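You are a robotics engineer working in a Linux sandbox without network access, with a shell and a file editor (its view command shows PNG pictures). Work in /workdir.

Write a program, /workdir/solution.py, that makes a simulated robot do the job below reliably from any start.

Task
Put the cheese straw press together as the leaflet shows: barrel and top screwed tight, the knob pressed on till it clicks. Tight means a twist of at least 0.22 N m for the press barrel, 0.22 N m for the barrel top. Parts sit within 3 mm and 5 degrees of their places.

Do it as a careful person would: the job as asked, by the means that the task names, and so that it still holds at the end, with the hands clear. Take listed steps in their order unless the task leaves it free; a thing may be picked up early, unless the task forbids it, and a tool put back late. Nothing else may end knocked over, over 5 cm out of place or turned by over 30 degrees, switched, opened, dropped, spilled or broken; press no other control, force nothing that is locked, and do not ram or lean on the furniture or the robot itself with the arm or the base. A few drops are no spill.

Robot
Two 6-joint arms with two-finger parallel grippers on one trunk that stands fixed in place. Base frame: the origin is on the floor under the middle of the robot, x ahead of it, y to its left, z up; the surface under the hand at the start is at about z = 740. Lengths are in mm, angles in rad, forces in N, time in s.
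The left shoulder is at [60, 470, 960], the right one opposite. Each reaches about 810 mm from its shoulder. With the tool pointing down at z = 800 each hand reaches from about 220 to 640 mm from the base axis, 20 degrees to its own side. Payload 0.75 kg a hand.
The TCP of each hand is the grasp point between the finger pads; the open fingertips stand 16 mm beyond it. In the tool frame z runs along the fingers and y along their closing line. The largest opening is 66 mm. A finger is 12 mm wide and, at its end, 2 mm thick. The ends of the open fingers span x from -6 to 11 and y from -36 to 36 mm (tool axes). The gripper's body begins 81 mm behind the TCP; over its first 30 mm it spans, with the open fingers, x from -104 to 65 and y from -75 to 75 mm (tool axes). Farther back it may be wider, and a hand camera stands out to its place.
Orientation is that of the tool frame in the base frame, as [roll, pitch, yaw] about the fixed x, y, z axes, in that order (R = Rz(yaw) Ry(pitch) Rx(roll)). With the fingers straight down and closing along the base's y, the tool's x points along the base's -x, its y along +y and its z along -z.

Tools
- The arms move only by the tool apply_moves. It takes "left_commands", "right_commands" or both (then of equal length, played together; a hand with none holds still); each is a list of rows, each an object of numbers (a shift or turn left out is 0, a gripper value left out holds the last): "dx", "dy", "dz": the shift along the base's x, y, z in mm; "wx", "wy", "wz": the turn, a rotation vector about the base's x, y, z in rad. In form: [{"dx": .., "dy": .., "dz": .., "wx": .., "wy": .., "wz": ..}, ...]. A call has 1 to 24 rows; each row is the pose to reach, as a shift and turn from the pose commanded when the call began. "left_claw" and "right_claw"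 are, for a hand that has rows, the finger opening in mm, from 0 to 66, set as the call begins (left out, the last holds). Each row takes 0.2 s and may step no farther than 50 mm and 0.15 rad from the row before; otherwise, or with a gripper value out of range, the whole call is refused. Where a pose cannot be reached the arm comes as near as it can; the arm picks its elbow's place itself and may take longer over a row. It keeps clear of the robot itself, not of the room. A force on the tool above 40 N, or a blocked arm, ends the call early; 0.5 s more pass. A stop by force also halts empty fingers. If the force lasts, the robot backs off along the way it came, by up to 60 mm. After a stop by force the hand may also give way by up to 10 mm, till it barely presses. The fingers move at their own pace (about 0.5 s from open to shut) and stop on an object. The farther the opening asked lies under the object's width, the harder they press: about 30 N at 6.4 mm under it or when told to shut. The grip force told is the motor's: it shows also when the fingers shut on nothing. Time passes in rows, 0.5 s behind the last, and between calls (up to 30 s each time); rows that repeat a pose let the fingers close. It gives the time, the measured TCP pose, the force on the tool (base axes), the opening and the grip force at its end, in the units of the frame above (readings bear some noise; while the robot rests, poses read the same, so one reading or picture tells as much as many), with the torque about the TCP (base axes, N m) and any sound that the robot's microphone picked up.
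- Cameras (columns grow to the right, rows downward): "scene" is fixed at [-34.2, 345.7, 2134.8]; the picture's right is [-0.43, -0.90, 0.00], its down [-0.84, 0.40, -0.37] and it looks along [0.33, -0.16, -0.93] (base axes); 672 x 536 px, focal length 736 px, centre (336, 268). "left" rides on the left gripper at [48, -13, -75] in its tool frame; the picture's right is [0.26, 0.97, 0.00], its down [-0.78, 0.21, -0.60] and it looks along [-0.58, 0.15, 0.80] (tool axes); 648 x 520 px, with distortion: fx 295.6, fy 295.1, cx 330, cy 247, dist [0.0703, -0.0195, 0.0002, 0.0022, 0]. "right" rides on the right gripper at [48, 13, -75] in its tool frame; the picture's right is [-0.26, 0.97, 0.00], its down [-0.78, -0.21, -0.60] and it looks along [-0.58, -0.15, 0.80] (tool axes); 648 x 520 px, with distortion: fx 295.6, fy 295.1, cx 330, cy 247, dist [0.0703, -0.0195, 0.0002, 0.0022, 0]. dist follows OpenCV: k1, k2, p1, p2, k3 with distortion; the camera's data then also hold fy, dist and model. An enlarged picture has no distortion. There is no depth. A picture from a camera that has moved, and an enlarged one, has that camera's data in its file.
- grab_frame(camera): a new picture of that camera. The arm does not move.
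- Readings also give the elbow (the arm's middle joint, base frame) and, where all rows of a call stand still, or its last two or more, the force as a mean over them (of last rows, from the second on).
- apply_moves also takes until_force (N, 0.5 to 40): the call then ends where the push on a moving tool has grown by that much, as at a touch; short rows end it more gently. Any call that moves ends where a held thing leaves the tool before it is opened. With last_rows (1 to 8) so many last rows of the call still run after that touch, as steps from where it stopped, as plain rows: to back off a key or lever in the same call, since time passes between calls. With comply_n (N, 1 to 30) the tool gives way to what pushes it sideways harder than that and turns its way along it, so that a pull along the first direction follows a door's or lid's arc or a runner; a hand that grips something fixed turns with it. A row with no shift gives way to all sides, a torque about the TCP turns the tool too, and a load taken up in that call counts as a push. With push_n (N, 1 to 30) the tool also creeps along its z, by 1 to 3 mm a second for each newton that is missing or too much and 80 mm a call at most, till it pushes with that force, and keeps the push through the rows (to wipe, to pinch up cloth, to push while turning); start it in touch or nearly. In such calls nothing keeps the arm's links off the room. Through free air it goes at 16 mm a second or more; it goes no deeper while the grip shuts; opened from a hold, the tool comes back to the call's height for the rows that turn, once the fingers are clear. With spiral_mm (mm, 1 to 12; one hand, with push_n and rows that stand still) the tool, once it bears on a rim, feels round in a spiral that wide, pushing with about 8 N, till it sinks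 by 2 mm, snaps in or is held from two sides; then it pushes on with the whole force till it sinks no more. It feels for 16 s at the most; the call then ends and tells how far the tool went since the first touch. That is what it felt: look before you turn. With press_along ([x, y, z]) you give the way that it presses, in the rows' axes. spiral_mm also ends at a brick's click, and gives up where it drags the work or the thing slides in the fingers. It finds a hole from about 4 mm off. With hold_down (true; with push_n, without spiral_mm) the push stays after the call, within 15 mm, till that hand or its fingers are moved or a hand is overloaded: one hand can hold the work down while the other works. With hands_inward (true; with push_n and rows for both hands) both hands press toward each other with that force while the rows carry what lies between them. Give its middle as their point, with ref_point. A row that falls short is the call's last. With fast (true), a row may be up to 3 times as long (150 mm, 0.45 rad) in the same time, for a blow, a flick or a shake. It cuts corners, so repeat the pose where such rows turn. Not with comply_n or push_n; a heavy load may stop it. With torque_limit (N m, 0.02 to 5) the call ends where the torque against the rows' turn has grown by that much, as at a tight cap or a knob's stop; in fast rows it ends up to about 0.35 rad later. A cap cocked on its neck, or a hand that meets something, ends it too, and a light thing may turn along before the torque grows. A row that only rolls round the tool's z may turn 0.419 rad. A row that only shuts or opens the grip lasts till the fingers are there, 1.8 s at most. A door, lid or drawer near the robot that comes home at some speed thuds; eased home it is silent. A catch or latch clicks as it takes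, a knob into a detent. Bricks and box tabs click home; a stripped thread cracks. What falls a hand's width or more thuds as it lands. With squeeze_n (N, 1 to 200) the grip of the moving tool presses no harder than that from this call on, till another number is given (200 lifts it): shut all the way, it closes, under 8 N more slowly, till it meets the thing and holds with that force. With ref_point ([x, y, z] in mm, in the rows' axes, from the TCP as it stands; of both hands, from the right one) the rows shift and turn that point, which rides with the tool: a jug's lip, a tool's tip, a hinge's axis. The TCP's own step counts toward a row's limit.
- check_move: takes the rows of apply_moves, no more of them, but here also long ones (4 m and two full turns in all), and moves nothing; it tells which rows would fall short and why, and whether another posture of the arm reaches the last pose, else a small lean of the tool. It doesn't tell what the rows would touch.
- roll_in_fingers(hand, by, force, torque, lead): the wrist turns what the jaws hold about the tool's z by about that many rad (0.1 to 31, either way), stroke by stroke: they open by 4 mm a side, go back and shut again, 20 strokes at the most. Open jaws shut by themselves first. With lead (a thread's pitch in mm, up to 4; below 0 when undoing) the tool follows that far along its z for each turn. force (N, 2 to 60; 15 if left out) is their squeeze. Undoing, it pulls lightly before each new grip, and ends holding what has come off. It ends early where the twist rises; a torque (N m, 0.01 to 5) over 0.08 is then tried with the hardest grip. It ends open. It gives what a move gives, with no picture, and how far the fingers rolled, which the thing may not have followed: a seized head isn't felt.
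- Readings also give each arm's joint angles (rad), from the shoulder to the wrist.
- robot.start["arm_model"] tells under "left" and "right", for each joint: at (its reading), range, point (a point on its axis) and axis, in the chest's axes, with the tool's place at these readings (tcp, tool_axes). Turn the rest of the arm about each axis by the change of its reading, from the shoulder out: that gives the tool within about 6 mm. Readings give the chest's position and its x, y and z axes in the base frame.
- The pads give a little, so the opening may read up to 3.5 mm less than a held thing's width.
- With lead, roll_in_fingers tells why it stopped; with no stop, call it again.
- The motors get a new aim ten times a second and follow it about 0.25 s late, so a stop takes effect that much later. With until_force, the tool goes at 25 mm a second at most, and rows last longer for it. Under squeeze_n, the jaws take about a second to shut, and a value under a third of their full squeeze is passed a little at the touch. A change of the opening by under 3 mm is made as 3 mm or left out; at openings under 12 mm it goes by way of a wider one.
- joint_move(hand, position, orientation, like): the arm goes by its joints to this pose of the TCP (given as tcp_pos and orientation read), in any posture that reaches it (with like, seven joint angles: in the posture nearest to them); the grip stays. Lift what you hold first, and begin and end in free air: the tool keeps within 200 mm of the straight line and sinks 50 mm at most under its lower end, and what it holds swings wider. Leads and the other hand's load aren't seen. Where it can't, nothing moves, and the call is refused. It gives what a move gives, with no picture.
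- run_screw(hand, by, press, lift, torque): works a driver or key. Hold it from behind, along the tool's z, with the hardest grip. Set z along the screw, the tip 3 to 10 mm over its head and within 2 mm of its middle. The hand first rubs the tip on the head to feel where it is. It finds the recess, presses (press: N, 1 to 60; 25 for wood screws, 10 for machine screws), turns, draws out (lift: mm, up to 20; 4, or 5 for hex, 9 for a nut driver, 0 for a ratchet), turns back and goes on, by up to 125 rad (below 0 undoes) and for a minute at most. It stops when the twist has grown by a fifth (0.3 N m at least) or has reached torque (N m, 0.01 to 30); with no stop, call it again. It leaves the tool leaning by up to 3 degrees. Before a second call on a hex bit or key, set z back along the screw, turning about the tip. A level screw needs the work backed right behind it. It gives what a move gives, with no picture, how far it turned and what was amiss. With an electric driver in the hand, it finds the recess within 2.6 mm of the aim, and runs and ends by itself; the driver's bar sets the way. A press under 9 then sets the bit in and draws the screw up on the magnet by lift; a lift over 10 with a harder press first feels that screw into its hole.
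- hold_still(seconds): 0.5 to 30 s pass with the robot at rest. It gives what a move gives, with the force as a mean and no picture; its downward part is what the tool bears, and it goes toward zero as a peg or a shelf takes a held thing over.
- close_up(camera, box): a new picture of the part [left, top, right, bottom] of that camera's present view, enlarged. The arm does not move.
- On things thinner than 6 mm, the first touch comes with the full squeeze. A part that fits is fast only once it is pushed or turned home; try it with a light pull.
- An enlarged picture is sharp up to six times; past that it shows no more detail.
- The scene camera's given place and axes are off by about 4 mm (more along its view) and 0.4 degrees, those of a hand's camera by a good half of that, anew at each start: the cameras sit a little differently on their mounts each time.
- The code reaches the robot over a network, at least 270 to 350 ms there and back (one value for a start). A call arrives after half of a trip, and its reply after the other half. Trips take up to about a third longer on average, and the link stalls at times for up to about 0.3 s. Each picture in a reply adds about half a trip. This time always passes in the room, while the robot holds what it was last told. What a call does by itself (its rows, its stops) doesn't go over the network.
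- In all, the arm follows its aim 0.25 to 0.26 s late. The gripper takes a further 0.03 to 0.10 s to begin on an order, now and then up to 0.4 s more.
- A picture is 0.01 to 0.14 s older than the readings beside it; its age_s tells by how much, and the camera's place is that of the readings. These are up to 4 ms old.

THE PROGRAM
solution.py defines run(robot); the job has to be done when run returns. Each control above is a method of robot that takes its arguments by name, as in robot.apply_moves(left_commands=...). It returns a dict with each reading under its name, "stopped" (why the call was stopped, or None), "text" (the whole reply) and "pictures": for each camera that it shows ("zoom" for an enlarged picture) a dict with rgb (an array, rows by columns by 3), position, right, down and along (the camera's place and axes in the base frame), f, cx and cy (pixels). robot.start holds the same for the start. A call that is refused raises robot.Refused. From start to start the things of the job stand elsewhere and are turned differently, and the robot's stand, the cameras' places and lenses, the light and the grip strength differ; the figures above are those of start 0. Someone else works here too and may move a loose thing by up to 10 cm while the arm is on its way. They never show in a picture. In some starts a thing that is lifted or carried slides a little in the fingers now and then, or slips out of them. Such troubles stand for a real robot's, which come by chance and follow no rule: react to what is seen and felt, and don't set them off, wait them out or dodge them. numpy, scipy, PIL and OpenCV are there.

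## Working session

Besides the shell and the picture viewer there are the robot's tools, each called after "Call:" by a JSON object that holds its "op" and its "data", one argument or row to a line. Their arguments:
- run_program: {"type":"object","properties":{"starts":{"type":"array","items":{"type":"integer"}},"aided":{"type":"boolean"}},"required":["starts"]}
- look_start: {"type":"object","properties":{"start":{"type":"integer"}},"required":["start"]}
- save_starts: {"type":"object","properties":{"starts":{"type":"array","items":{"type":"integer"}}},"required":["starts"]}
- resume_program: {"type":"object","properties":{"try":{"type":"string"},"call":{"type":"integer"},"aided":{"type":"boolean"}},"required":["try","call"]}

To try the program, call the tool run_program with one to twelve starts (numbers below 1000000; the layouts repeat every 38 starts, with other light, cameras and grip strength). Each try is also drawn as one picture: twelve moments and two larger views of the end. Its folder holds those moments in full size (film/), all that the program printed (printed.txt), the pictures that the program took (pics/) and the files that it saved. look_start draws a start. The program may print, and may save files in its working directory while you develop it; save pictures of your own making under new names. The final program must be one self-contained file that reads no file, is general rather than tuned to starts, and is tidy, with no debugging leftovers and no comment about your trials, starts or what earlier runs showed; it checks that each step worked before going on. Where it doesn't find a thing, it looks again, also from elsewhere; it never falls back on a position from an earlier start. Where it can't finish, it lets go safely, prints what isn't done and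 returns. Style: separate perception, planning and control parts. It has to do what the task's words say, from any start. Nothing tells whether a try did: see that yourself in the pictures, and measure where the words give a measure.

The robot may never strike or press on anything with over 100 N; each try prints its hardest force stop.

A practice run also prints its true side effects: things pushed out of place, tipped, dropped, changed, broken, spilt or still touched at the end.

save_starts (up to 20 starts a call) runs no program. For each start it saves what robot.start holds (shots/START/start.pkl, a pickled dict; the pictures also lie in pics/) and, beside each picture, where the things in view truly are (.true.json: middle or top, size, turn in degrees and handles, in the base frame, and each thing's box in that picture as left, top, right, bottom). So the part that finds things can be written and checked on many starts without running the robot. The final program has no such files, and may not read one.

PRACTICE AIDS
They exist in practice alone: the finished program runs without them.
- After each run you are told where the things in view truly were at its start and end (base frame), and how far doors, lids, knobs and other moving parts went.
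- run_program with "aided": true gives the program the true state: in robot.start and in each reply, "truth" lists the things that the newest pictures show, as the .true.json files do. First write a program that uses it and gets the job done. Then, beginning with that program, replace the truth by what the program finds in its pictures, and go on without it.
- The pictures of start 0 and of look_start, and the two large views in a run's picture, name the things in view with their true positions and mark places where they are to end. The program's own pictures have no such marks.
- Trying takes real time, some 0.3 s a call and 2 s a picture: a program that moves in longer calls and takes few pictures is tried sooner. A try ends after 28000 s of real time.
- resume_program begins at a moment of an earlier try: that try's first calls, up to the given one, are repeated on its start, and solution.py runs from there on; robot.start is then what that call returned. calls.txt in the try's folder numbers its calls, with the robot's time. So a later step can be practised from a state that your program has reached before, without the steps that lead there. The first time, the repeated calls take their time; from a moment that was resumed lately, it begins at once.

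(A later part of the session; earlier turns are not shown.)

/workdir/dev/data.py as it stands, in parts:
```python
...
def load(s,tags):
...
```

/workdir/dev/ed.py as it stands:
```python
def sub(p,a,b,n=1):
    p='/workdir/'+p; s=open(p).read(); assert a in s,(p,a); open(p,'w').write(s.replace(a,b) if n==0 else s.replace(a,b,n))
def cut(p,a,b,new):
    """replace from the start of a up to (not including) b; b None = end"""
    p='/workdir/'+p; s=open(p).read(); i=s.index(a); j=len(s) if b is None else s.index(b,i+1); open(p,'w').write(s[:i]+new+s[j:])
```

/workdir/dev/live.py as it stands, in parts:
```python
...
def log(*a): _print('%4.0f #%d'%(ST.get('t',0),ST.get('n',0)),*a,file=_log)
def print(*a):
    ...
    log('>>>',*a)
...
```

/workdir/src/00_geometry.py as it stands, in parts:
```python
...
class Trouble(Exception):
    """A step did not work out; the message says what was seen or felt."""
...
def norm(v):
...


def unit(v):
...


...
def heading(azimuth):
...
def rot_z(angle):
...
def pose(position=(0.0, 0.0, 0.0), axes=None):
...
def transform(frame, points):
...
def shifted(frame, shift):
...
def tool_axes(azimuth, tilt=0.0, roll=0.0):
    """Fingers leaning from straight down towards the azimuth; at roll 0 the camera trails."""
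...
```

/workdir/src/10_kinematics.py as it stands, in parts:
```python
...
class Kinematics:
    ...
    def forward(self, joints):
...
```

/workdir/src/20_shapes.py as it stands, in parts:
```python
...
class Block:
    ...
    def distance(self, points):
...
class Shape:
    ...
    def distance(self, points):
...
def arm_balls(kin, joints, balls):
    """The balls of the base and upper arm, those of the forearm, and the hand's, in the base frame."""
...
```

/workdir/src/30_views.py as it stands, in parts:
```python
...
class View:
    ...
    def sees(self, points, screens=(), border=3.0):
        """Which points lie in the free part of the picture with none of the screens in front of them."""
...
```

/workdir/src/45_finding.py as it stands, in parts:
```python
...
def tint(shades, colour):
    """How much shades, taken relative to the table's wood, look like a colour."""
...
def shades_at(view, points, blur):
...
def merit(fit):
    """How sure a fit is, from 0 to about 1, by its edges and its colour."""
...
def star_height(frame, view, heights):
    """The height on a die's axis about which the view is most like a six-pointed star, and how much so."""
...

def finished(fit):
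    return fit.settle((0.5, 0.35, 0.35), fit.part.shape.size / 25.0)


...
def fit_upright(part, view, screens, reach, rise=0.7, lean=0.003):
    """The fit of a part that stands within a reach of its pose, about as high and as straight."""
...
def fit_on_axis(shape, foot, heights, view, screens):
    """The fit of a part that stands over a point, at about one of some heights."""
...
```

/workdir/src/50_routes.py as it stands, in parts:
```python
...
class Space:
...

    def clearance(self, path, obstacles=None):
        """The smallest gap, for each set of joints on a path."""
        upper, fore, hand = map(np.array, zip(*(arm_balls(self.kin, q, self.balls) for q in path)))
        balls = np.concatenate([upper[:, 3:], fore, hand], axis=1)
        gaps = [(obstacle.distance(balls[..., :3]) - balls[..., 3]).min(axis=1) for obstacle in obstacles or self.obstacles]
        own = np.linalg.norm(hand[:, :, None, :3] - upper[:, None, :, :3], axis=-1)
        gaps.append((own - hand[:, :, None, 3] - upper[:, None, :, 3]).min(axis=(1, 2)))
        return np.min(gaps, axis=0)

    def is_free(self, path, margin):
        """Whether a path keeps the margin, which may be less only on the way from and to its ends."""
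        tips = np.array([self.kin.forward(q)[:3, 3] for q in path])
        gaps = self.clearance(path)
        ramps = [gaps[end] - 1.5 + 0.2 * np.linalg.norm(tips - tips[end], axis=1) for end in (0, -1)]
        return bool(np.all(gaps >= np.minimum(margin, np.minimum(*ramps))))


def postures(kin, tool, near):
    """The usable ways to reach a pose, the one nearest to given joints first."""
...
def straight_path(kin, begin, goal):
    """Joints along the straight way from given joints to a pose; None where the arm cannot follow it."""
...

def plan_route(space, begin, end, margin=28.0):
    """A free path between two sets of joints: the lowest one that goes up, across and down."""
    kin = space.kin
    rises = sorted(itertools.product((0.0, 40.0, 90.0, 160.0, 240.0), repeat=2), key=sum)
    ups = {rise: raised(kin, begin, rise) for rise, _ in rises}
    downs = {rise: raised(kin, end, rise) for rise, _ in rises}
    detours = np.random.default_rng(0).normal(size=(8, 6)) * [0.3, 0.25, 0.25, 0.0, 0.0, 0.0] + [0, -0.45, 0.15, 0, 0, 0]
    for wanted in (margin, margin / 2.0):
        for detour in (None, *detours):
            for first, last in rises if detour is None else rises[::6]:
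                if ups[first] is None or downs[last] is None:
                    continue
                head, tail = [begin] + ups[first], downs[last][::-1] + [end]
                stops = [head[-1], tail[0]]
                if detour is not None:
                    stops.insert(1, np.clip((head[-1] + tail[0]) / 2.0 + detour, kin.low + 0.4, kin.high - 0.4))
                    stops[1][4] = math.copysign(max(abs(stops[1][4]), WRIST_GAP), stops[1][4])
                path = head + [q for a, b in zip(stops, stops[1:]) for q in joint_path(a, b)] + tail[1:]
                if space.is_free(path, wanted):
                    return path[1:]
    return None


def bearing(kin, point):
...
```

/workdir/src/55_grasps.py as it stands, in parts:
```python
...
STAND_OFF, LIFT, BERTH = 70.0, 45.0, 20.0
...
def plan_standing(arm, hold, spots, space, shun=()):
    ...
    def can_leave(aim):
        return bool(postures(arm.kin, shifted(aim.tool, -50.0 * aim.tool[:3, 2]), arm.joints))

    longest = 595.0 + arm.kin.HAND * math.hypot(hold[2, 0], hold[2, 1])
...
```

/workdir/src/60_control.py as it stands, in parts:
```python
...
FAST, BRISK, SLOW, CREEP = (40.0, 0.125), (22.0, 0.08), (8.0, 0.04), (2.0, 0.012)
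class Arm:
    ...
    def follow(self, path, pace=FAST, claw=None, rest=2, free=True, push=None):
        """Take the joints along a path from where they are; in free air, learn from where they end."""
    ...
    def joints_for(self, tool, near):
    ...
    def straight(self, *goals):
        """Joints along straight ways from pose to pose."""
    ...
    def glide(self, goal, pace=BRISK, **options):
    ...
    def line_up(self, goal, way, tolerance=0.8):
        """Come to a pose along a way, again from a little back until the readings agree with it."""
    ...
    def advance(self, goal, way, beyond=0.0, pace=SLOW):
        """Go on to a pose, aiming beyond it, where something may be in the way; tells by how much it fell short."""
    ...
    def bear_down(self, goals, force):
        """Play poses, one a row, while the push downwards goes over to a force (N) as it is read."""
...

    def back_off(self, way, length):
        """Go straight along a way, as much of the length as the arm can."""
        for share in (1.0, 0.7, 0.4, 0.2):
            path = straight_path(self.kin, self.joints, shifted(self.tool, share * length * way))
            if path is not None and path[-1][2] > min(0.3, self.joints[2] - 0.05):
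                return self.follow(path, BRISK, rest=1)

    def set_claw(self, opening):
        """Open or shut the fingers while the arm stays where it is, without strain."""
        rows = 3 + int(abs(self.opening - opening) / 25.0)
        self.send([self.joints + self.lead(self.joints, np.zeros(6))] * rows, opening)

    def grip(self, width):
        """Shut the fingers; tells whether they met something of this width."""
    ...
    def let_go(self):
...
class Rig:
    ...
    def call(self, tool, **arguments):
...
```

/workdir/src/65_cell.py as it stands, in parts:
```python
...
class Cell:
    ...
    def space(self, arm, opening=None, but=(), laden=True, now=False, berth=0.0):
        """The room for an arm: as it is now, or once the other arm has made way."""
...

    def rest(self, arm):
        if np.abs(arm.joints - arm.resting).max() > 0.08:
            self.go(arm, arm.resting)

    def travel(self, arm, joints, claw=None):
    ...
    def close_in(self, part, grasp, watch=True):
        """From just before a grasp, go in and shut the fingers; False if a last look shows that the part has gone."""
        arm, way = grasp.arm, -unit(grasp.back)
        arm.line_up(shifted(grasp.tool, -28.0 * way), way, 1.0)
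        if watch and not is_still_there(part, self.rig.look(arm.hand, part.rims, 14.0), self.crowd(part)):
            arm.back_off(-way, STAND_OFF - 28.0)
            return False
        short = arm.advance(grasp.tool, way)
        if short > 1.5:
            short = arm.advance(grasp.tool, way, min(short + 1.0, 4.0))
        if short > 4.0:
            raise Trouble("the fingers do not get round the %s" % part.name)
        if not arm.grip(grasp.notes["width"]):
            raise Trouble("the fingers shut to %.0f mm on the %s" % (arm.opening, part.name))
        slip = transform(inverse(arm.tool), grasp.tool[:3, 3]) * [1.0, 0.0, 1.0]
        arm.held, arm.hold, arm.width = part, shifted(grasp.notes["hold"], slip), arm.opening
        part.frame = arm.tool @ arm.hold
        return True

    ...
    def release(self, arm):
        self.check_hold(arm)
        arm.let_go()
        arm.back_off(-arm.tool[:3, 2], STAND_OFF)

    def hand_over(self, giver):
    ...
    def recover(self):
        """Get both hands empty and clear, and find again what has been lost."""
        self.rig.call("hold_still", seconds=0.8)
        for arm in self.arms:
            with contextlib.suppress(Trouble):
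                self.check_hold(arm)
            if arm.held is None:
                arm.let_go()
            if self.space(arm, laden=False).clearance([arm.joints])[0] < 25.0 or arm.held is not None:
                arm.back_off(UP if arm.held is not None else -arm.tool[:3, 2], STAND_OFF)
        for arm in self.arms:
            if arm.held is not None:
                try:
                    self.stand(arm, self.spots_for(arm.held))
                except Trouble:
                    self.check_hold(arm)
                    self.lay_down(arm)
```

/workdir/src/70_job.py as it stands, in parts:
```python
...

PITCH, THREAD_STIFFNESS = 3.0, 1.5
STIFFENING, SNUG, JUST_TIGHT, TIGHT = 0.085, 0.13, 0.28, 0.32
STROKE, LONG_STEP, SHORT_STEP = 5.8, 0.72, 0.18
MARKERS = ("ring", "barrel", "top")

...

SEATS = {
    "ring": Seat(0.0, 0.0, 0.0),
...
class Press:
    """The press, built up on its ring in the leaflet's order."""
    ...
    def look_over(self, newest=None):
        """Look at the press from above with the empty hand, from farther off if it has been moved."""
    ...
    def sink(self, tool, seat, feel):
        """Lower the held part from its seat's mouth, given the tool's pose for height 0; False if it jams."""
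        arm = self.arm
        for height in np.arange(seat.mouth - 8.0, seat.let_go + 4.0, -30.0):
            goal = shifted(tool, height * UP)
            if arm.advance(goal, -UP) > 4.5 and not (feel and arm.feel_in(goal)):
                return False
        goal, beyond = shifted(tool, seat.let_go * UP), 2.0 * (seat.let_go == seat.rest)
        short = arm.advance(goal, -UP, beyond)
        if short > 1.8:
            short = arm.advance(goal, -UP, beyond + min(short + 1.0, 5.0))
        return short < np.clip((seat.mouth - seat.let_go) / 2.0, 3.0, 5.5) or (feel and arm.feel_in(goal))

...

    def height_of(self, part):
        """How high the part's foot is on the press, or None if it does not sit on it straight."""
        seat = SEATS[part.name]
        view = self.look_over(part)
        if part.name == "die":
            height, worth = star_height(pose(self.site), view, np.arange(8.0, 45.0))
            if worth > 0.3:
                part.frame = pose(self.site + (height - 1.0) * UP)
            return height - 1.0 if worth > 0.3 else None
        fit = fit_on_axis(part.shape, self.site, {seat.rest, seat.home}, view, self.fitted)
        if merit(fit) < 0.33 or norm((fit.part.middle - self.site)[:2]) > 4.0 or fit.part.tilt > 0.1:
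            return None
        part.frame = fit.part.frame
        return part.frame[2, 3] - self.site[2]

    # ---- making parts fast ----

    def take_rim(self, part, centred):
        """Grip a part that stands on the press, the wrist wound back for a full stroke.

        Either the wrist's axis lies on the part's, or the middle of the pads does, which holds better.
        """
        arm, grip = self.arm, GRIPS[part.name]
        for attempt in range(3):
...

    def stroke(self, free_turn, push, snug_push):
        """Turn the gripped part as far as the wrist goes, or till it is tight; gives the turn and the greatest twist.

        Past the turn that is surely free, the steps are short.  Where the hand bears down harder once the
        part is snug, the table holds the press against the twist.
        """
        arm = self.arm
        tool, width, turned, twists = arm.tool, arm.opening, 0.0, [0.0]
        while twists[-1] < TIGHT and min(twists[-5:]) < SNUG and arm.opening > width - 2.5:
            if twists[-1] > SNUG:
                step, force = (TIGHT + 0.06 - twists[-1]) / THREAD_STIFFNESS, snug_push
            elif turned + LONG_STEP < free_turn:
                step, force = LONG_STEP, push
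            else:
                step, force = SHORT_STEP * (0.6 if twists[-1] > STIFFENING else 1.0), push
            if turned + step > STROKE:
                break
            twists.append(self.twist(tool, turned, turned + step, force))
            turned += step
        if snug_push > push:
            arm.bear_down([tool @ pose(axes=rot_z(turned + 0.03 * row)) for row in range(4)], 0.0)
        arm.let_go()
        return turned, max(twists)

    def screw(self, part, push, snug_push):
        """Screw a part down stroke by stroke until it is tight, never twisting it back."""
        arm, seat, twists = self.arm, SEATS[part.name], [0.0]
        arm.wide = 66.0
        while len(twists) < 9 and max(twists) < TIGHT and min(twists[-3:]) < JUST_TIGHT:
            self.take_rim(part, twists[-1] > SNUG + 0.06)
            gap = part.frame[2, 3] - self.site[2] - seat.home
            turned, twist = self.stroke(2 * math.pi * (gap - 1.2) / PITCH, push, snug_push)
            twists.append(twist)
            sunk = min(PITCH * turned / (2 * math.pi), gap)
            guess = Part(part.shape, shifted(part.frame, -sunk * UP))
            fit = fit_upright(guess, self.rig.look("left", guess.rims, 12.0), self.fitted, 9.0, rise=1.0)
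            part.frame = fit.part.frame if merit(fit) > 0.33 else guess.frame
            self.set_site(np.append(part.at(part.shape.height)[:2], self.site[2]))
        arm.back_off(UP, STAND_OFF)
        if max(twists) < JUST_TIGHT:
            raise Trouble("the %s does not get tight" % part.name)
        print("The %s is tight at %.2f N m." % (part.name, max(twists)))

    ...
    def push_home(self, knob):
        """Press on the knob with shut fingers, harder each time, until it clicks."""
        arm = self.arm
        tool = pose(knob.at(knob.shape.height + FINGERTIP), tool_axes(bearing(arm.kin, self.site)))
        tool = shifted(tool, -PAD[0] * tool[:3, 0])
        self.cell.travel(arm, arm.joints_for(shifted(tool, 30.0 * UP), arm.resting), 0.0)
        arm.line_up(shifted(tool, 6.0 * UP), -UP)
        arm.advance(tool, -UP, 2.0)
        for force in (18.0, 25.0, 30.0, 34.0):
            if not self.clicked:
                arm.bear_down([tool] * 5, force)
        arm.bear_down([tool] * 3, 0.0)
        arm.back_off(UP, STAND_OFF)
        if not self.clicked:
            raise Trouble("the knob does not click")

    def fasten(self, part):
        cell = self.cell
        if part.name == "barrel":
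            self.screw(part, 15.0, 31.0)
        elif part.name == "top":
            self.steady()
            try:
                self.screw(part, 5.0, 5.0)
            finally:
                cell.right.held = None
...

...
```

```bash
cd /workdir; cat > dev/cock2.py <<'E'
from live import *
import live
seen=set(); out=[]
for f in sorted(glob.glob('/workdir/runs/0[234]*/fits/*fit_upright_ring*'))[::1]:
    name,a,k,tr=pickle.load(open(f,'rb')); part,view,screens,reach=a[:4]
    if not tr or 'die' not in tr or 'ring' not in tr or any(s.name=='barrel' for s in screens): continue
    key=(f.split('/')[3],f.split('/')[-1][:3])
    if key in seen or len(glob.glob(f[:f.rindex('/')+4]+'_fit_upright_ring*'))<1: continue
    seen.add(key)
    if 'barrel' in tr and norm(np.subtract(tr['barrel']['centre'],tr['ring']['centre'])[:2])<70: continue
    inring=norm(np.subtract(tr['die']['centre'],tr['ring']['centre']))<20
    ring=fit_upright(part,view,[s for s in screens if not inring],reach).part; site=np.append(ring.at(36)[:2],part.frame[2,3])
    h,w=star_height(pose(site),view,np.arange(8.0,45.0))
    pts=site+[[r*math.cos(t),r*math.sin(t),18] for r in (10,13,16) for t in np.arange(12)*math.pi/6]
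    ok=view.sees(pts,[ring]); b=tint(shades_at(view,pts[ok][None],0.7)-view.wood,'brass').mean() if ok.any() else -1
    out.append((inring,tr['die']['tilt']>10 and inring,round(w,2),int(h),round(float(b),2)))
for o in ((1,0),(1,1),(0,0)): live._print(o,' '.join('%.2f/%d/%.2f'%x[2:] for x in sorted(out) if x[:2]==o))
E
python dev/cock2.py
```

```text
(1, 0) 0.73/13/1.00 0.80/8/1.00 0.80/12/1.00 0.80/14/1.00 0.81/14/1.00 0.81/15/1.00 0.82/13/1.00 0.82/14/1.00 0.83/11/1.00 0.83/11/1.00 0.83/16/1.00 0.84/13/1.00 0.84/14/1.00 0.84/14/1.00 0.84/16/1.00 0.85/12/1.00 0.85/12/1.00 0.85/12/1.00 0.85/13/1.00 0.85/14/0.92 0.85/14/1.00 0.85/14/1.00 0.85/17/1.00 0.86/12/1.00 0.86/12/1.00 0.86/12/1.00 0.86/12/1.00 0.86/13/1.00 0.86/13/1.00 0.86/14/0.92 0.86/14/0.93 0.86/16/1.00 0.86/16/1.00 0.87/12/1.00 0.87/12/1.00 0.87/14/1.00 0.87/14/1.00 0.87/14/1.00 0.87/15/1.00 0.88/10/1.00 0.88/12/1.00 0.88/14/0.99 0.88/14/1.00 0.88/15/1.00 0.88/16/1.00 0.89/11/0.95 0.89/12/1.00 0.89/13/1.00 0.89/13/1.00 0.89/13/1.00 0.89/14/1.00 0.89/14/1.00 0.89/15/1.00 0.89/15/1.00 0.89/16/1.00 0.90/12/1.00 0.90/12/1.00 0.90/13/1.00 0.90/13/1.00 0.90/14/0.92 0.90/14/1.00 0.90/14/1.00 0.90/14/1.00 0.90/17/1.00 0.92/13/0.98 0.92/14/1.00 0.92/15/0.97 0.93/15/1.00 0.93/16/1.00 0.94/12/1.00
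(1, 1) 0.27/21/0.98 0.29/21/0.98 0.32/14/0.98 0.32/16/0.95 0.34/12/0.98 0.58/10/1.00
(0, 0) 0.02/27/0.00 0.02/35/0.00 0.03/18/0.00 0.03/40/0.00 0.03/40/0.00 0.04/38/0.00 0.04/43/0.00 0.04/43/0.00 0.04/43/0.00 0.04/44/0.00 0.05/9/0.00 0.05/36/0.00 0.05/37/0.00 0.06/19/0.00 0.06/38/0.00 0.06/38/0.00 0.06/44/0.00 0.06/44/0.00 0.07/31/0.00 0.07/31/0.00 0.07/39/0.00 0.07/40/0.00 0.07/42/0.00 0.08/10/0.00 0.08/40/0.00 0.08/40/0.00 0.08/40/0.00 0.08/41/0.00 0.08/41/0.00 0.08/42/0.00 0.09/40/0.00 0.09/40/0.00 0.09/40/0.00 0.09/40/0.00 0.09/41/0.00 0.09/42/0.00 0.10/29/0.00 0.10/38/0.00 0.10/39/0.00 0.10/39/0.00 0.10/40/0.00 0.10/40/0.00 0.10/40/0.00 0.10/40/0.00 0.10/40/0.00 0.10/40/0.00 0.10/40/0.00 0.10/41/0.00 0.10/41/0.00 0.10/41/0.00 0.10/41/0.00 0.10/42/0.00 0.11/16/-1.00 0.11/39/0.00 0.11/40/0.00 0.11/40/0.00 0.11/40/0.00 0.11/40/0.00 0.11/41/0.00 0.12/38/0.00 0.12/39/0.00 0.12/40/0.00 0.12/40/0.00 0.12/40/0.00 0.12/40/0.00 0.12/40/0.00 0.12/41/0.00 0.12/41/0.00 0.13/39/0.00 0.13/39/0.00 0.13/40/0.00 0.13/40/0.00 0.13/40/0.00 0.13/41/0.00
```

```bash
cd /workdir; python - <<'E'
import sys; sys.path.insert(0,'dev')
from ed import *
# --- clearance per obstacle, and ways out
f='src/50_routes.py'
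cut(f,'    def clearance(','    def is_free(','''    def gaps(self, path, obstacles=None):
        """The gap to each obstacle and to the arm itself, for each set of joints on a path."""
        upper, fore, hand = map(np.array, zip(*(arm_balls(self.kin, q, self.balls) for q in path)))
        balls = np.concatenate([upper[:, 3:], fore, hand], axis=1)
        gaps = [(obstacle.distance(balls[..., :3]) - balls[..., 3]).min(axis=1) for obstacle in obstacles or self.obstacles]
        own = np.linalg.norm(hand[:, :, None, :3] - upper[:, None, :, :3], axis=-1)
        return np.array(gaps + [(own - hand[:, :, None, 3] - upper[:, None, :, 3]).min(axis=(1, 2))])

    def clearance(self, path, obstacles=None):
        return self.gaps(path, obstacles).min(axis=0)

''')
sub(f,'''def plan_route(''','''def plan_way_out(space, joints, way, length):
    """A straight path out from among things: along a way if that is free, else steeper or shorter."""
    tool, least = space.kin.forward(joints), np.minimum(space.gaps([joints]), 4.0) - 2.0
    paths = [straight_path(space.kin, joints, shifted(tool, share * length * unit(way + lift * UP)))
             for share in (1.0, 0.7, 0.4, 0.2) for lift in (0.0, 0.6, 2.0, 20.0)]
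    paths = [path for path in paths if path is not None and path[-1][2] > min(0.3, joints[2] - 0.05)]
    return max(paths, key=lambda path: min(0.0, (space.gaps(path) - least).min()), default=[joints])


def plan_route(''')
f='src/55_grasps.py'
sub(f,'''        return bool(postures(arm.kin, shifted(aim.tool, -50.0 * aim.tool[:3, 2]), arm.joints))
''','''        back = postures(arm.kin, shifted(aim.tool, -45.0 * aim.tool[:3, 2]), arm.joints)
        return bool(back) and space.clearance(back[:1])[0] > 0.0
''')
f='src/60_control.py'
cut(f,'    def back_off(','    def set_claw(','')
f='src/65_cell.py'
sub(f,'''    def rest(self, arm):''','''    def back_off(self, arm, way, length=STAND_OFF):
        arm.follow(plan_way_out(self.space(arm, now=True), arm.joints, way, length), BRISK, rest=1)

    def rest(self, arm):''')
sub(f,'arm.back_off(-way, STAND_OFF - 28.0)','self.back_off(arm, -way, STAND_OFF - 28.0)')
sub(f,'        arm.back_off(-arm.tool[:3, 2], STAND_OFF)\n','        self.back_off(arm, -arm.tool[:3, 2])\n')
sub(f,'arm.back_off(UP if arm.held is not None else -arm.tool[:3, 2], STAND_OFF)','self.back_off(arm, UP if arm.held is not None else -arm.tool[:3, 2])')
f='src/70_job.py'
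sub(f,'arm.back_off(UP, STAND_OFF)','self.cell.back_off(arm, UP)',0)
# --- the die
sub('src/45_finding.py','''def finished(''','''def brass_share(ring, view):
    """How much of the inside of a standing ring looks like the die."""
    points = transform(ring.frame, [radius * heading(turn) + 18.0 * UP for radius in (10.0, 13.0, 16.0)
                                    for turn in np.arange(12) * math.pi / 6.0])
    seen = view.sees(points, [ring])
    return float(np.sum(seen * tint(shades_at(view, points[None], 0.7) - view.wood, "brass")) / (seen.sum() + 1.0))


def finished(''')
sub(f,'''        if short > 1.8:
            short = arm.advance(goal, -UP, beyond + min''','''        if short > 1.8 and beyond:
            short = arm.advance(goal, -UP, beyond + min''')
cut(f,'    def height_of(','    # ---- making parts fast','''    def poke(self, point, drop):
        """Come down on a point with the tips of the shut fingers; gives the tool's pose for that point."""
        arm = self.arm
        axes = tool_axes(bearing(arm.kin, self.site))
        tool = pose(point - axes @ [PAD[0], 0.0, FINGERTIP], axes)
        if arm.opening > 3.0:
            self.cell.travel(arm, arm.joints_for(shifted(tool, (drop + 24.0) * UP), arm.resting), 0.0)
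        arm.line_up(shifted(tool, drop * UP), -UP)
        for height in np.arange(drop - 6.0, -1.0, -6.0):
            if arm.advance(shifted(tool, height * UP), -UP, 2.0) > 3.0:
                break
        return tool

    def seat_die(self, die):
        """Push the die flat if it lies cocked in the ring; tells whether it is in the ring."""
        floor = self.site + (SEATS["die"].home + DIE_FLOOR) * UP
        for attempt in range(4):
            view = self.look_over(die)
            if brass_share(self.parts["ring"], view) < 0.5:
                return False
            die.frame = pose(floor - DIE_FLOOR * UP)
            height, worth = star_height(pose(floor), view, np.arange(-7.0, 30.0))
            if worth > 0.65 and height < 3.0:
                return True
            print("The die is cocked in the ring; pushing it flat.")
            for turn in attempt + np.arange(3) * 2.0 * math.pi / 3.0:
                self.arm.glide(shifted(self.poke(floor + 10.0 * heading(turn), 36.0), 48.0 * UP))
        raise Trouble("the die stays cocked in the ring")

    def height_of(self, part):
        """How high the part's foot is on the press, or None if it does not sit on it straight."""
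        seat = SEATS[part.name]
        if part.name == "die":
            return seat.home if self.seat_die(part) else None
        view = self.look_over(part)
        fit = fit_on_axis(part.shape, self.site, {seat.rest, seat.home}, view, self.fitted)
        if merit(fit) < 0.33 or norm((fit.part.middle - self.site)[:2]) > 4.0 or fit.part.tilt > 0.1:
            return None
        part.frame = fit.part.frame
        return part.frame[2, 3] - self.site[2]

''')
cut(f,'''        tool = pose(knob.at(knob.shape.height + FINGERTIP)''','        for force in (18.0','''        tool = self.poke(knob.at(knob.shape.height), 6.0)
''')
sub(f,'MARKERS = (','DIE_FLOOR = 2.5\nMARKERS = (')
# --- thread stiffness per part
sub(f,'PITCH, THREAD_STIFFNESS = 3.0, 1.5','PITCH = 3.0')
sub(f,'''SEATS = {''','''class Thread:
    """How to screw a part on: the push (N) while it runs and once it is snug, and the twist that a rad then adds."""

    def __init__(self, push, snug_push, stiffness):
        self.push, self.snug_push, self.stiffness = push, snug_push, stiffness


THREADS = {"barrel": Thread(15.0, 31.0, 1.5), "top": Thread(5.0, 5.0, 2.4)}
SEATS = {''')
sub(f,'def stroke(self, free_turn, push, snug_push):','def stroke(self, thread, free_turn):')
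sub(f,'/ THREAD_STIFFNESS, snug_push','/ thread.stiffness, thread.snug_push')
sub(f,'step, force = LONG_STEP, push','step, force = LONG_STEP, thread.push')
sub(f,'else 1.0), push','else 1.0), thread.push')
sub(f,'if snug_push > push:','if thread.snug_push > thread.push:')
sub(f,'def screw(self, part, push, snug_push):','def screw(self, part):')
sub(f,'self.stroke(2 * math.pi * (gap - 1.2) / PITCH, push, snug_push)','self.stroke(THREADS[part.name], 2 * math.pi * (gap - 1.2) / PITCH)')
sub(f,'self.screw(part, 15.0, 31.0)','self.screw(part)')
sub(f,'self.screw(part, 5.0, 5.0)','self.screw(part)')
E
grep -n "min(twists\[-5:\])" src/70_job.py; W=140 dev/lg.sh 040 55 480 545 'line_up|fit_|twist .* -> -?0\.0' | tail -20
```

```text
295:        while twists[-1] < TIGHT and min(twists[-5:]) < SNUG and arm.opening > width - 2.5:
 496 #208 grip left True 47.3 48.2 N 32.8
 511 #216 twist 1.4 push 15 -> 0.10 [-0.9 0.4 -1.1] F [3.6 -4.4 15.6] Mz 0.10 op 47.3
 513 #217 twist 1.6 push 15 -> 0.10 [-1. 0.5 -1.3] F [2.3 -3.1 13.2] Mz 0.10 op 47.3
 515 #218 twist 1.8 push 15 -> 0.10 [-1.1 0.6 -1.4] F [3.5 -4.5 17.5] Mz 0.10 op 47.3
 523 #223 twist 2.3 push 15 -> 0.17 [-1.2 1.6 -2.1] F [2.5 -2.8 18.7] Mz 0.12 op 47.3
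 529 #226 twist 2.5 push 31 -> 0.18 [-2.9 2.7 -3.8] F [4.7 -4.7 27.1] Mz 0.17 op 47.3
 534 #229 twist 2.6 push 31 -> 0.34 [-3. 2.5 -3.9] F [3.1 -3.8 28.5] Mz 0.27 op 47.0
 540 #233 >>> The barrel is tight at 0.34 N m.
 542 #235 >>> The barrel is in place.
 542 #235 plan_fitting_grasp plunger left 1.3 [0. 130. 0.] [1.2 1. 0.3 -0. 1.8 2.9]
```

```bash
cd /workdir; python - <<'E'
import sys; sys.path.insert(0,'dev')
from ed import *
f='src/70_job.py'
sub(f,'STIFFENING, SNUG, JUST_TIGHT, TIGHT = 0.085, 0.13, 0.28, 0.32','SNUG, JUST_TIGHT, TIGHT = 0.13, 0.28, 0.32')
sub(f,'STROKE, LONG_STEP, SHORT_STEP = 5.8, 0.72, 0.18','STROKE, LONG_STEP = 5.8, 0.72')
cut(f,'            if twists[-1] > SNUG:\n','            if turned + step > STROKE','''            snug = twists[-1] > SNUG
            step = LONG_STEP if turned + LONG_STEP < free_turn and not snug else (TIGHT + 0.07 - twists[-1]) / thread.stiffness
''')
sub(f,'turned + step, force))','turned + step, thread.snug_push if snug else thread.push))')
E
cat > solution.py <<'E'
import sys; sys.path.insert(0,'/workdir/dev')
from live import *
import live
def yaws(s):
    s.rig.robot.grab_frame(camera='left'); n=live.ST['now']; r,b=(n.get(k,{}).get('yaw',999) for k in('ring','barrel'))
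    return 'ring %4d rel %4d'%(r,(b-r+180)%360-180)
def tw(s):
    a=s.arm; return -a.torque@a.nominal.forward(a.joints)[:3,2]
def probe(s,tag,tool,a,b,push,rows=6):
    arm=s.arm; arm.bear_down([tool@pose(axes=rot_z(t)) for t in np.linspace(a,b,rows+1)[1:]],push); r=[tw(s)]
    for _ in range(2): s.rig.call('hold_still',seconds=0.5); r.append(tw(s))
    log('X',tag,'%.2f push %d'%(b,push),' '.join('%.2f'%x for x in r),'F',arm.force,'q6 %.3f'%arm.joints[5],yaws(s))
_screw=Press.screw
def screw(s,part):
    arm=s.arm; arm.wide=66.
    s.take_rim(part,False); tool=arm.tool; t=0.
    for push in (15,15,15,8,15,22,31,31,31,22,15,8):
        probe(s,'run',tool,t,t+0.4,push); t+=0.4
    arm.let_go(); part.frame=shifted(part.frame,-t/2/math.pi*3*UP)
    _tw=Press.twist
    def twist(s,tool,a,b,push):
        r=_tw(s,tool,a,b,push)
        if r>0.11: log('X','screw %.2f push %d'%(b,push),'%.2f now %.2f'%(r,tw(s)),'F',arm.force,'q6 %.3f'%arm.joints[5],yaws(s))
        return r
    Press.twist=twist
    _screw(s,part); log('X after',yaws(s))
    s.take_rim(part,True); arm.let_go(); arm.glide(arm.tool@pose(axes=rot_z(1.6))); arm.grip(48.2); tool=arm.tool; t=0.
    probe(s,'down',tool,0,0,15); probe(s,'down',tool,0,0,31)
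    for k in range(16):
        d=-0.03 if k<10 else -0.1
        probe(s,'undo',tool,t,t+d,31,3); t+=d
    arm.bear_down([arm.tool]*3,0); arm.let_go()
    raise SystemExit
Press.screw=screw
def run(robot):
    try: live.run(robot)
    except SystemExit: pass
E
```

```text
(no output)
```

Call:
{"op": "run_program", "data": {
  "starts": [57,76],
  "aided": true
}}

```text
start 57: the program ran to its end; ended at 491 s after 278 calls; force stops 0; side effects: none; picture: runs/043_start57/film.png
truly, at the start (base frame, mm): press foot ring middle [416.0, 160.0, 758.0], turned -77.0 degrees; star die middle [354.0, 323.0, 746.0], turned 108.0 degrees; plunger middle [550.0, -108.0, 832.0], turned 76.0 degrees; finger yoke middle [479.0, 412.0, 755.0], turned -49.0 degrees; stop collar middle [404.0, -216.0, 759.0], turned 21.0 degrees; press barrel middle [575.0, 267.0, 795.0], turned 109.0 degrees; barrel top middle [307.0, 117.0, 748.0], turned -118.0 degrees; palm knob middle [341.0, -153.0, 765.0], turned -19.0 degrees; maple board middle [438.0, -99.0, 745.0], turned -92.0 degrees; maple board middle [357.0, 499.0, 745.0], turned -92.0 degrees; leaflet middle [762.0, 171.0, 873.0], turned -92.0 degrees
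truly, at the end (base frame, mm): press foot ring middle [408.0, 169.0, 758.0], turned -130.0 degrees; plunger middle [550.0, -108.0, 832.0], turned 76.0 degrees; finger yoke middle [479.0, 412.0, 755.0], turned -49.0 degrees; stop collar middle [404.0, -216.0, 759.0], turned 21.0 degrees; press barrel middle [408.0, 169.0, 820.0], turned 74.0 degrees; barrel top middle [307.0, 117.0, 748.0], turned -118.0 degrees; palm knob middle [341.0, -153.0, 765.0], turned -19.0 degrees; maple board middle [438.0, -99.0, 745.0], turned -92.0 degrees; leaflet middle [762.0, 171.0, 873.0], turned -92.0 degrees; maple board middle [357.0, 499.0, 745.0], turned -92.0 degrees
 373 The barrel is tight at 0.37 N m.

start 76: the program ran to its end; ended at 743 s after 438 calls; force stops 1, the hardest at 41 N; side effects: none; picture: runs/043_start76/film.png
truly, at the start (base frame, mm): press foot ring middle [461.0, 155.0, 758.0], turned -87.0 degrees; star die middle [545.0, 423.0, 756.0], turned -83.0 degrees; plunger middle [382.0, -104.0, 832.0], turned -62.0 degrees; finger yoke middle [393.0, 593.0, 755.0], turned 165.0 degrees; stop collar middle [383.0, 134.0, 749.0], turned -165.0 degrees; press barrel middle [573.0, 252.0, 795.0], turned -56.0 degrees; barrel top middle [392.0, 252.0, 748.0], turned 139.0 degrees; palm knob middle [569.0, -10.0, 765.0], turned -165.0 degrees; maple board middle [450.0, -100.0, 745.0], turned -92.0 degrees; maple board middle [459.0, 514.0, 745.0], turned -74.0 degrees
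truly, at the end (base frame, mm): press foot ring middle [442.0, 181.0, 758.0], turned -84.0 degrees; plunger middle [382.0, -104.0, 832.0], turned -62.0 degrees; finger yoke middle [393.0, 593.0, 755.0], turned 165.0 degrees; stop collar middle [383.0, 134.0, 749.0], turned -165.0 degrees; press barrel middle [442.0, 181.0, 820.0], turned -40.0 degrees; barrel top middle [392.0, 252.0, 748.0], turned 139.0 degrees; palm knob middle [569.0, -10.0, 765.0], turned -165.0 degrees; maple board middle [450.0, -100.0, 745.0], turned -92.0 degrees; maple board middle [459.0, 514.0, 745.0], turned -74.0 degrees; leaflet middle [800.0, 235.0, 873.0], turned -81.0 degrees
 407 The barrel is tight at 0.36 N m.
 479 Trouble with the barrel: the left hand was stopped: stopped in row 5 (left hand): the force on the tool passed its limit at 41 N (the readings are from after the stop).
 628 The barrel is tight at 0.32 N m.
```

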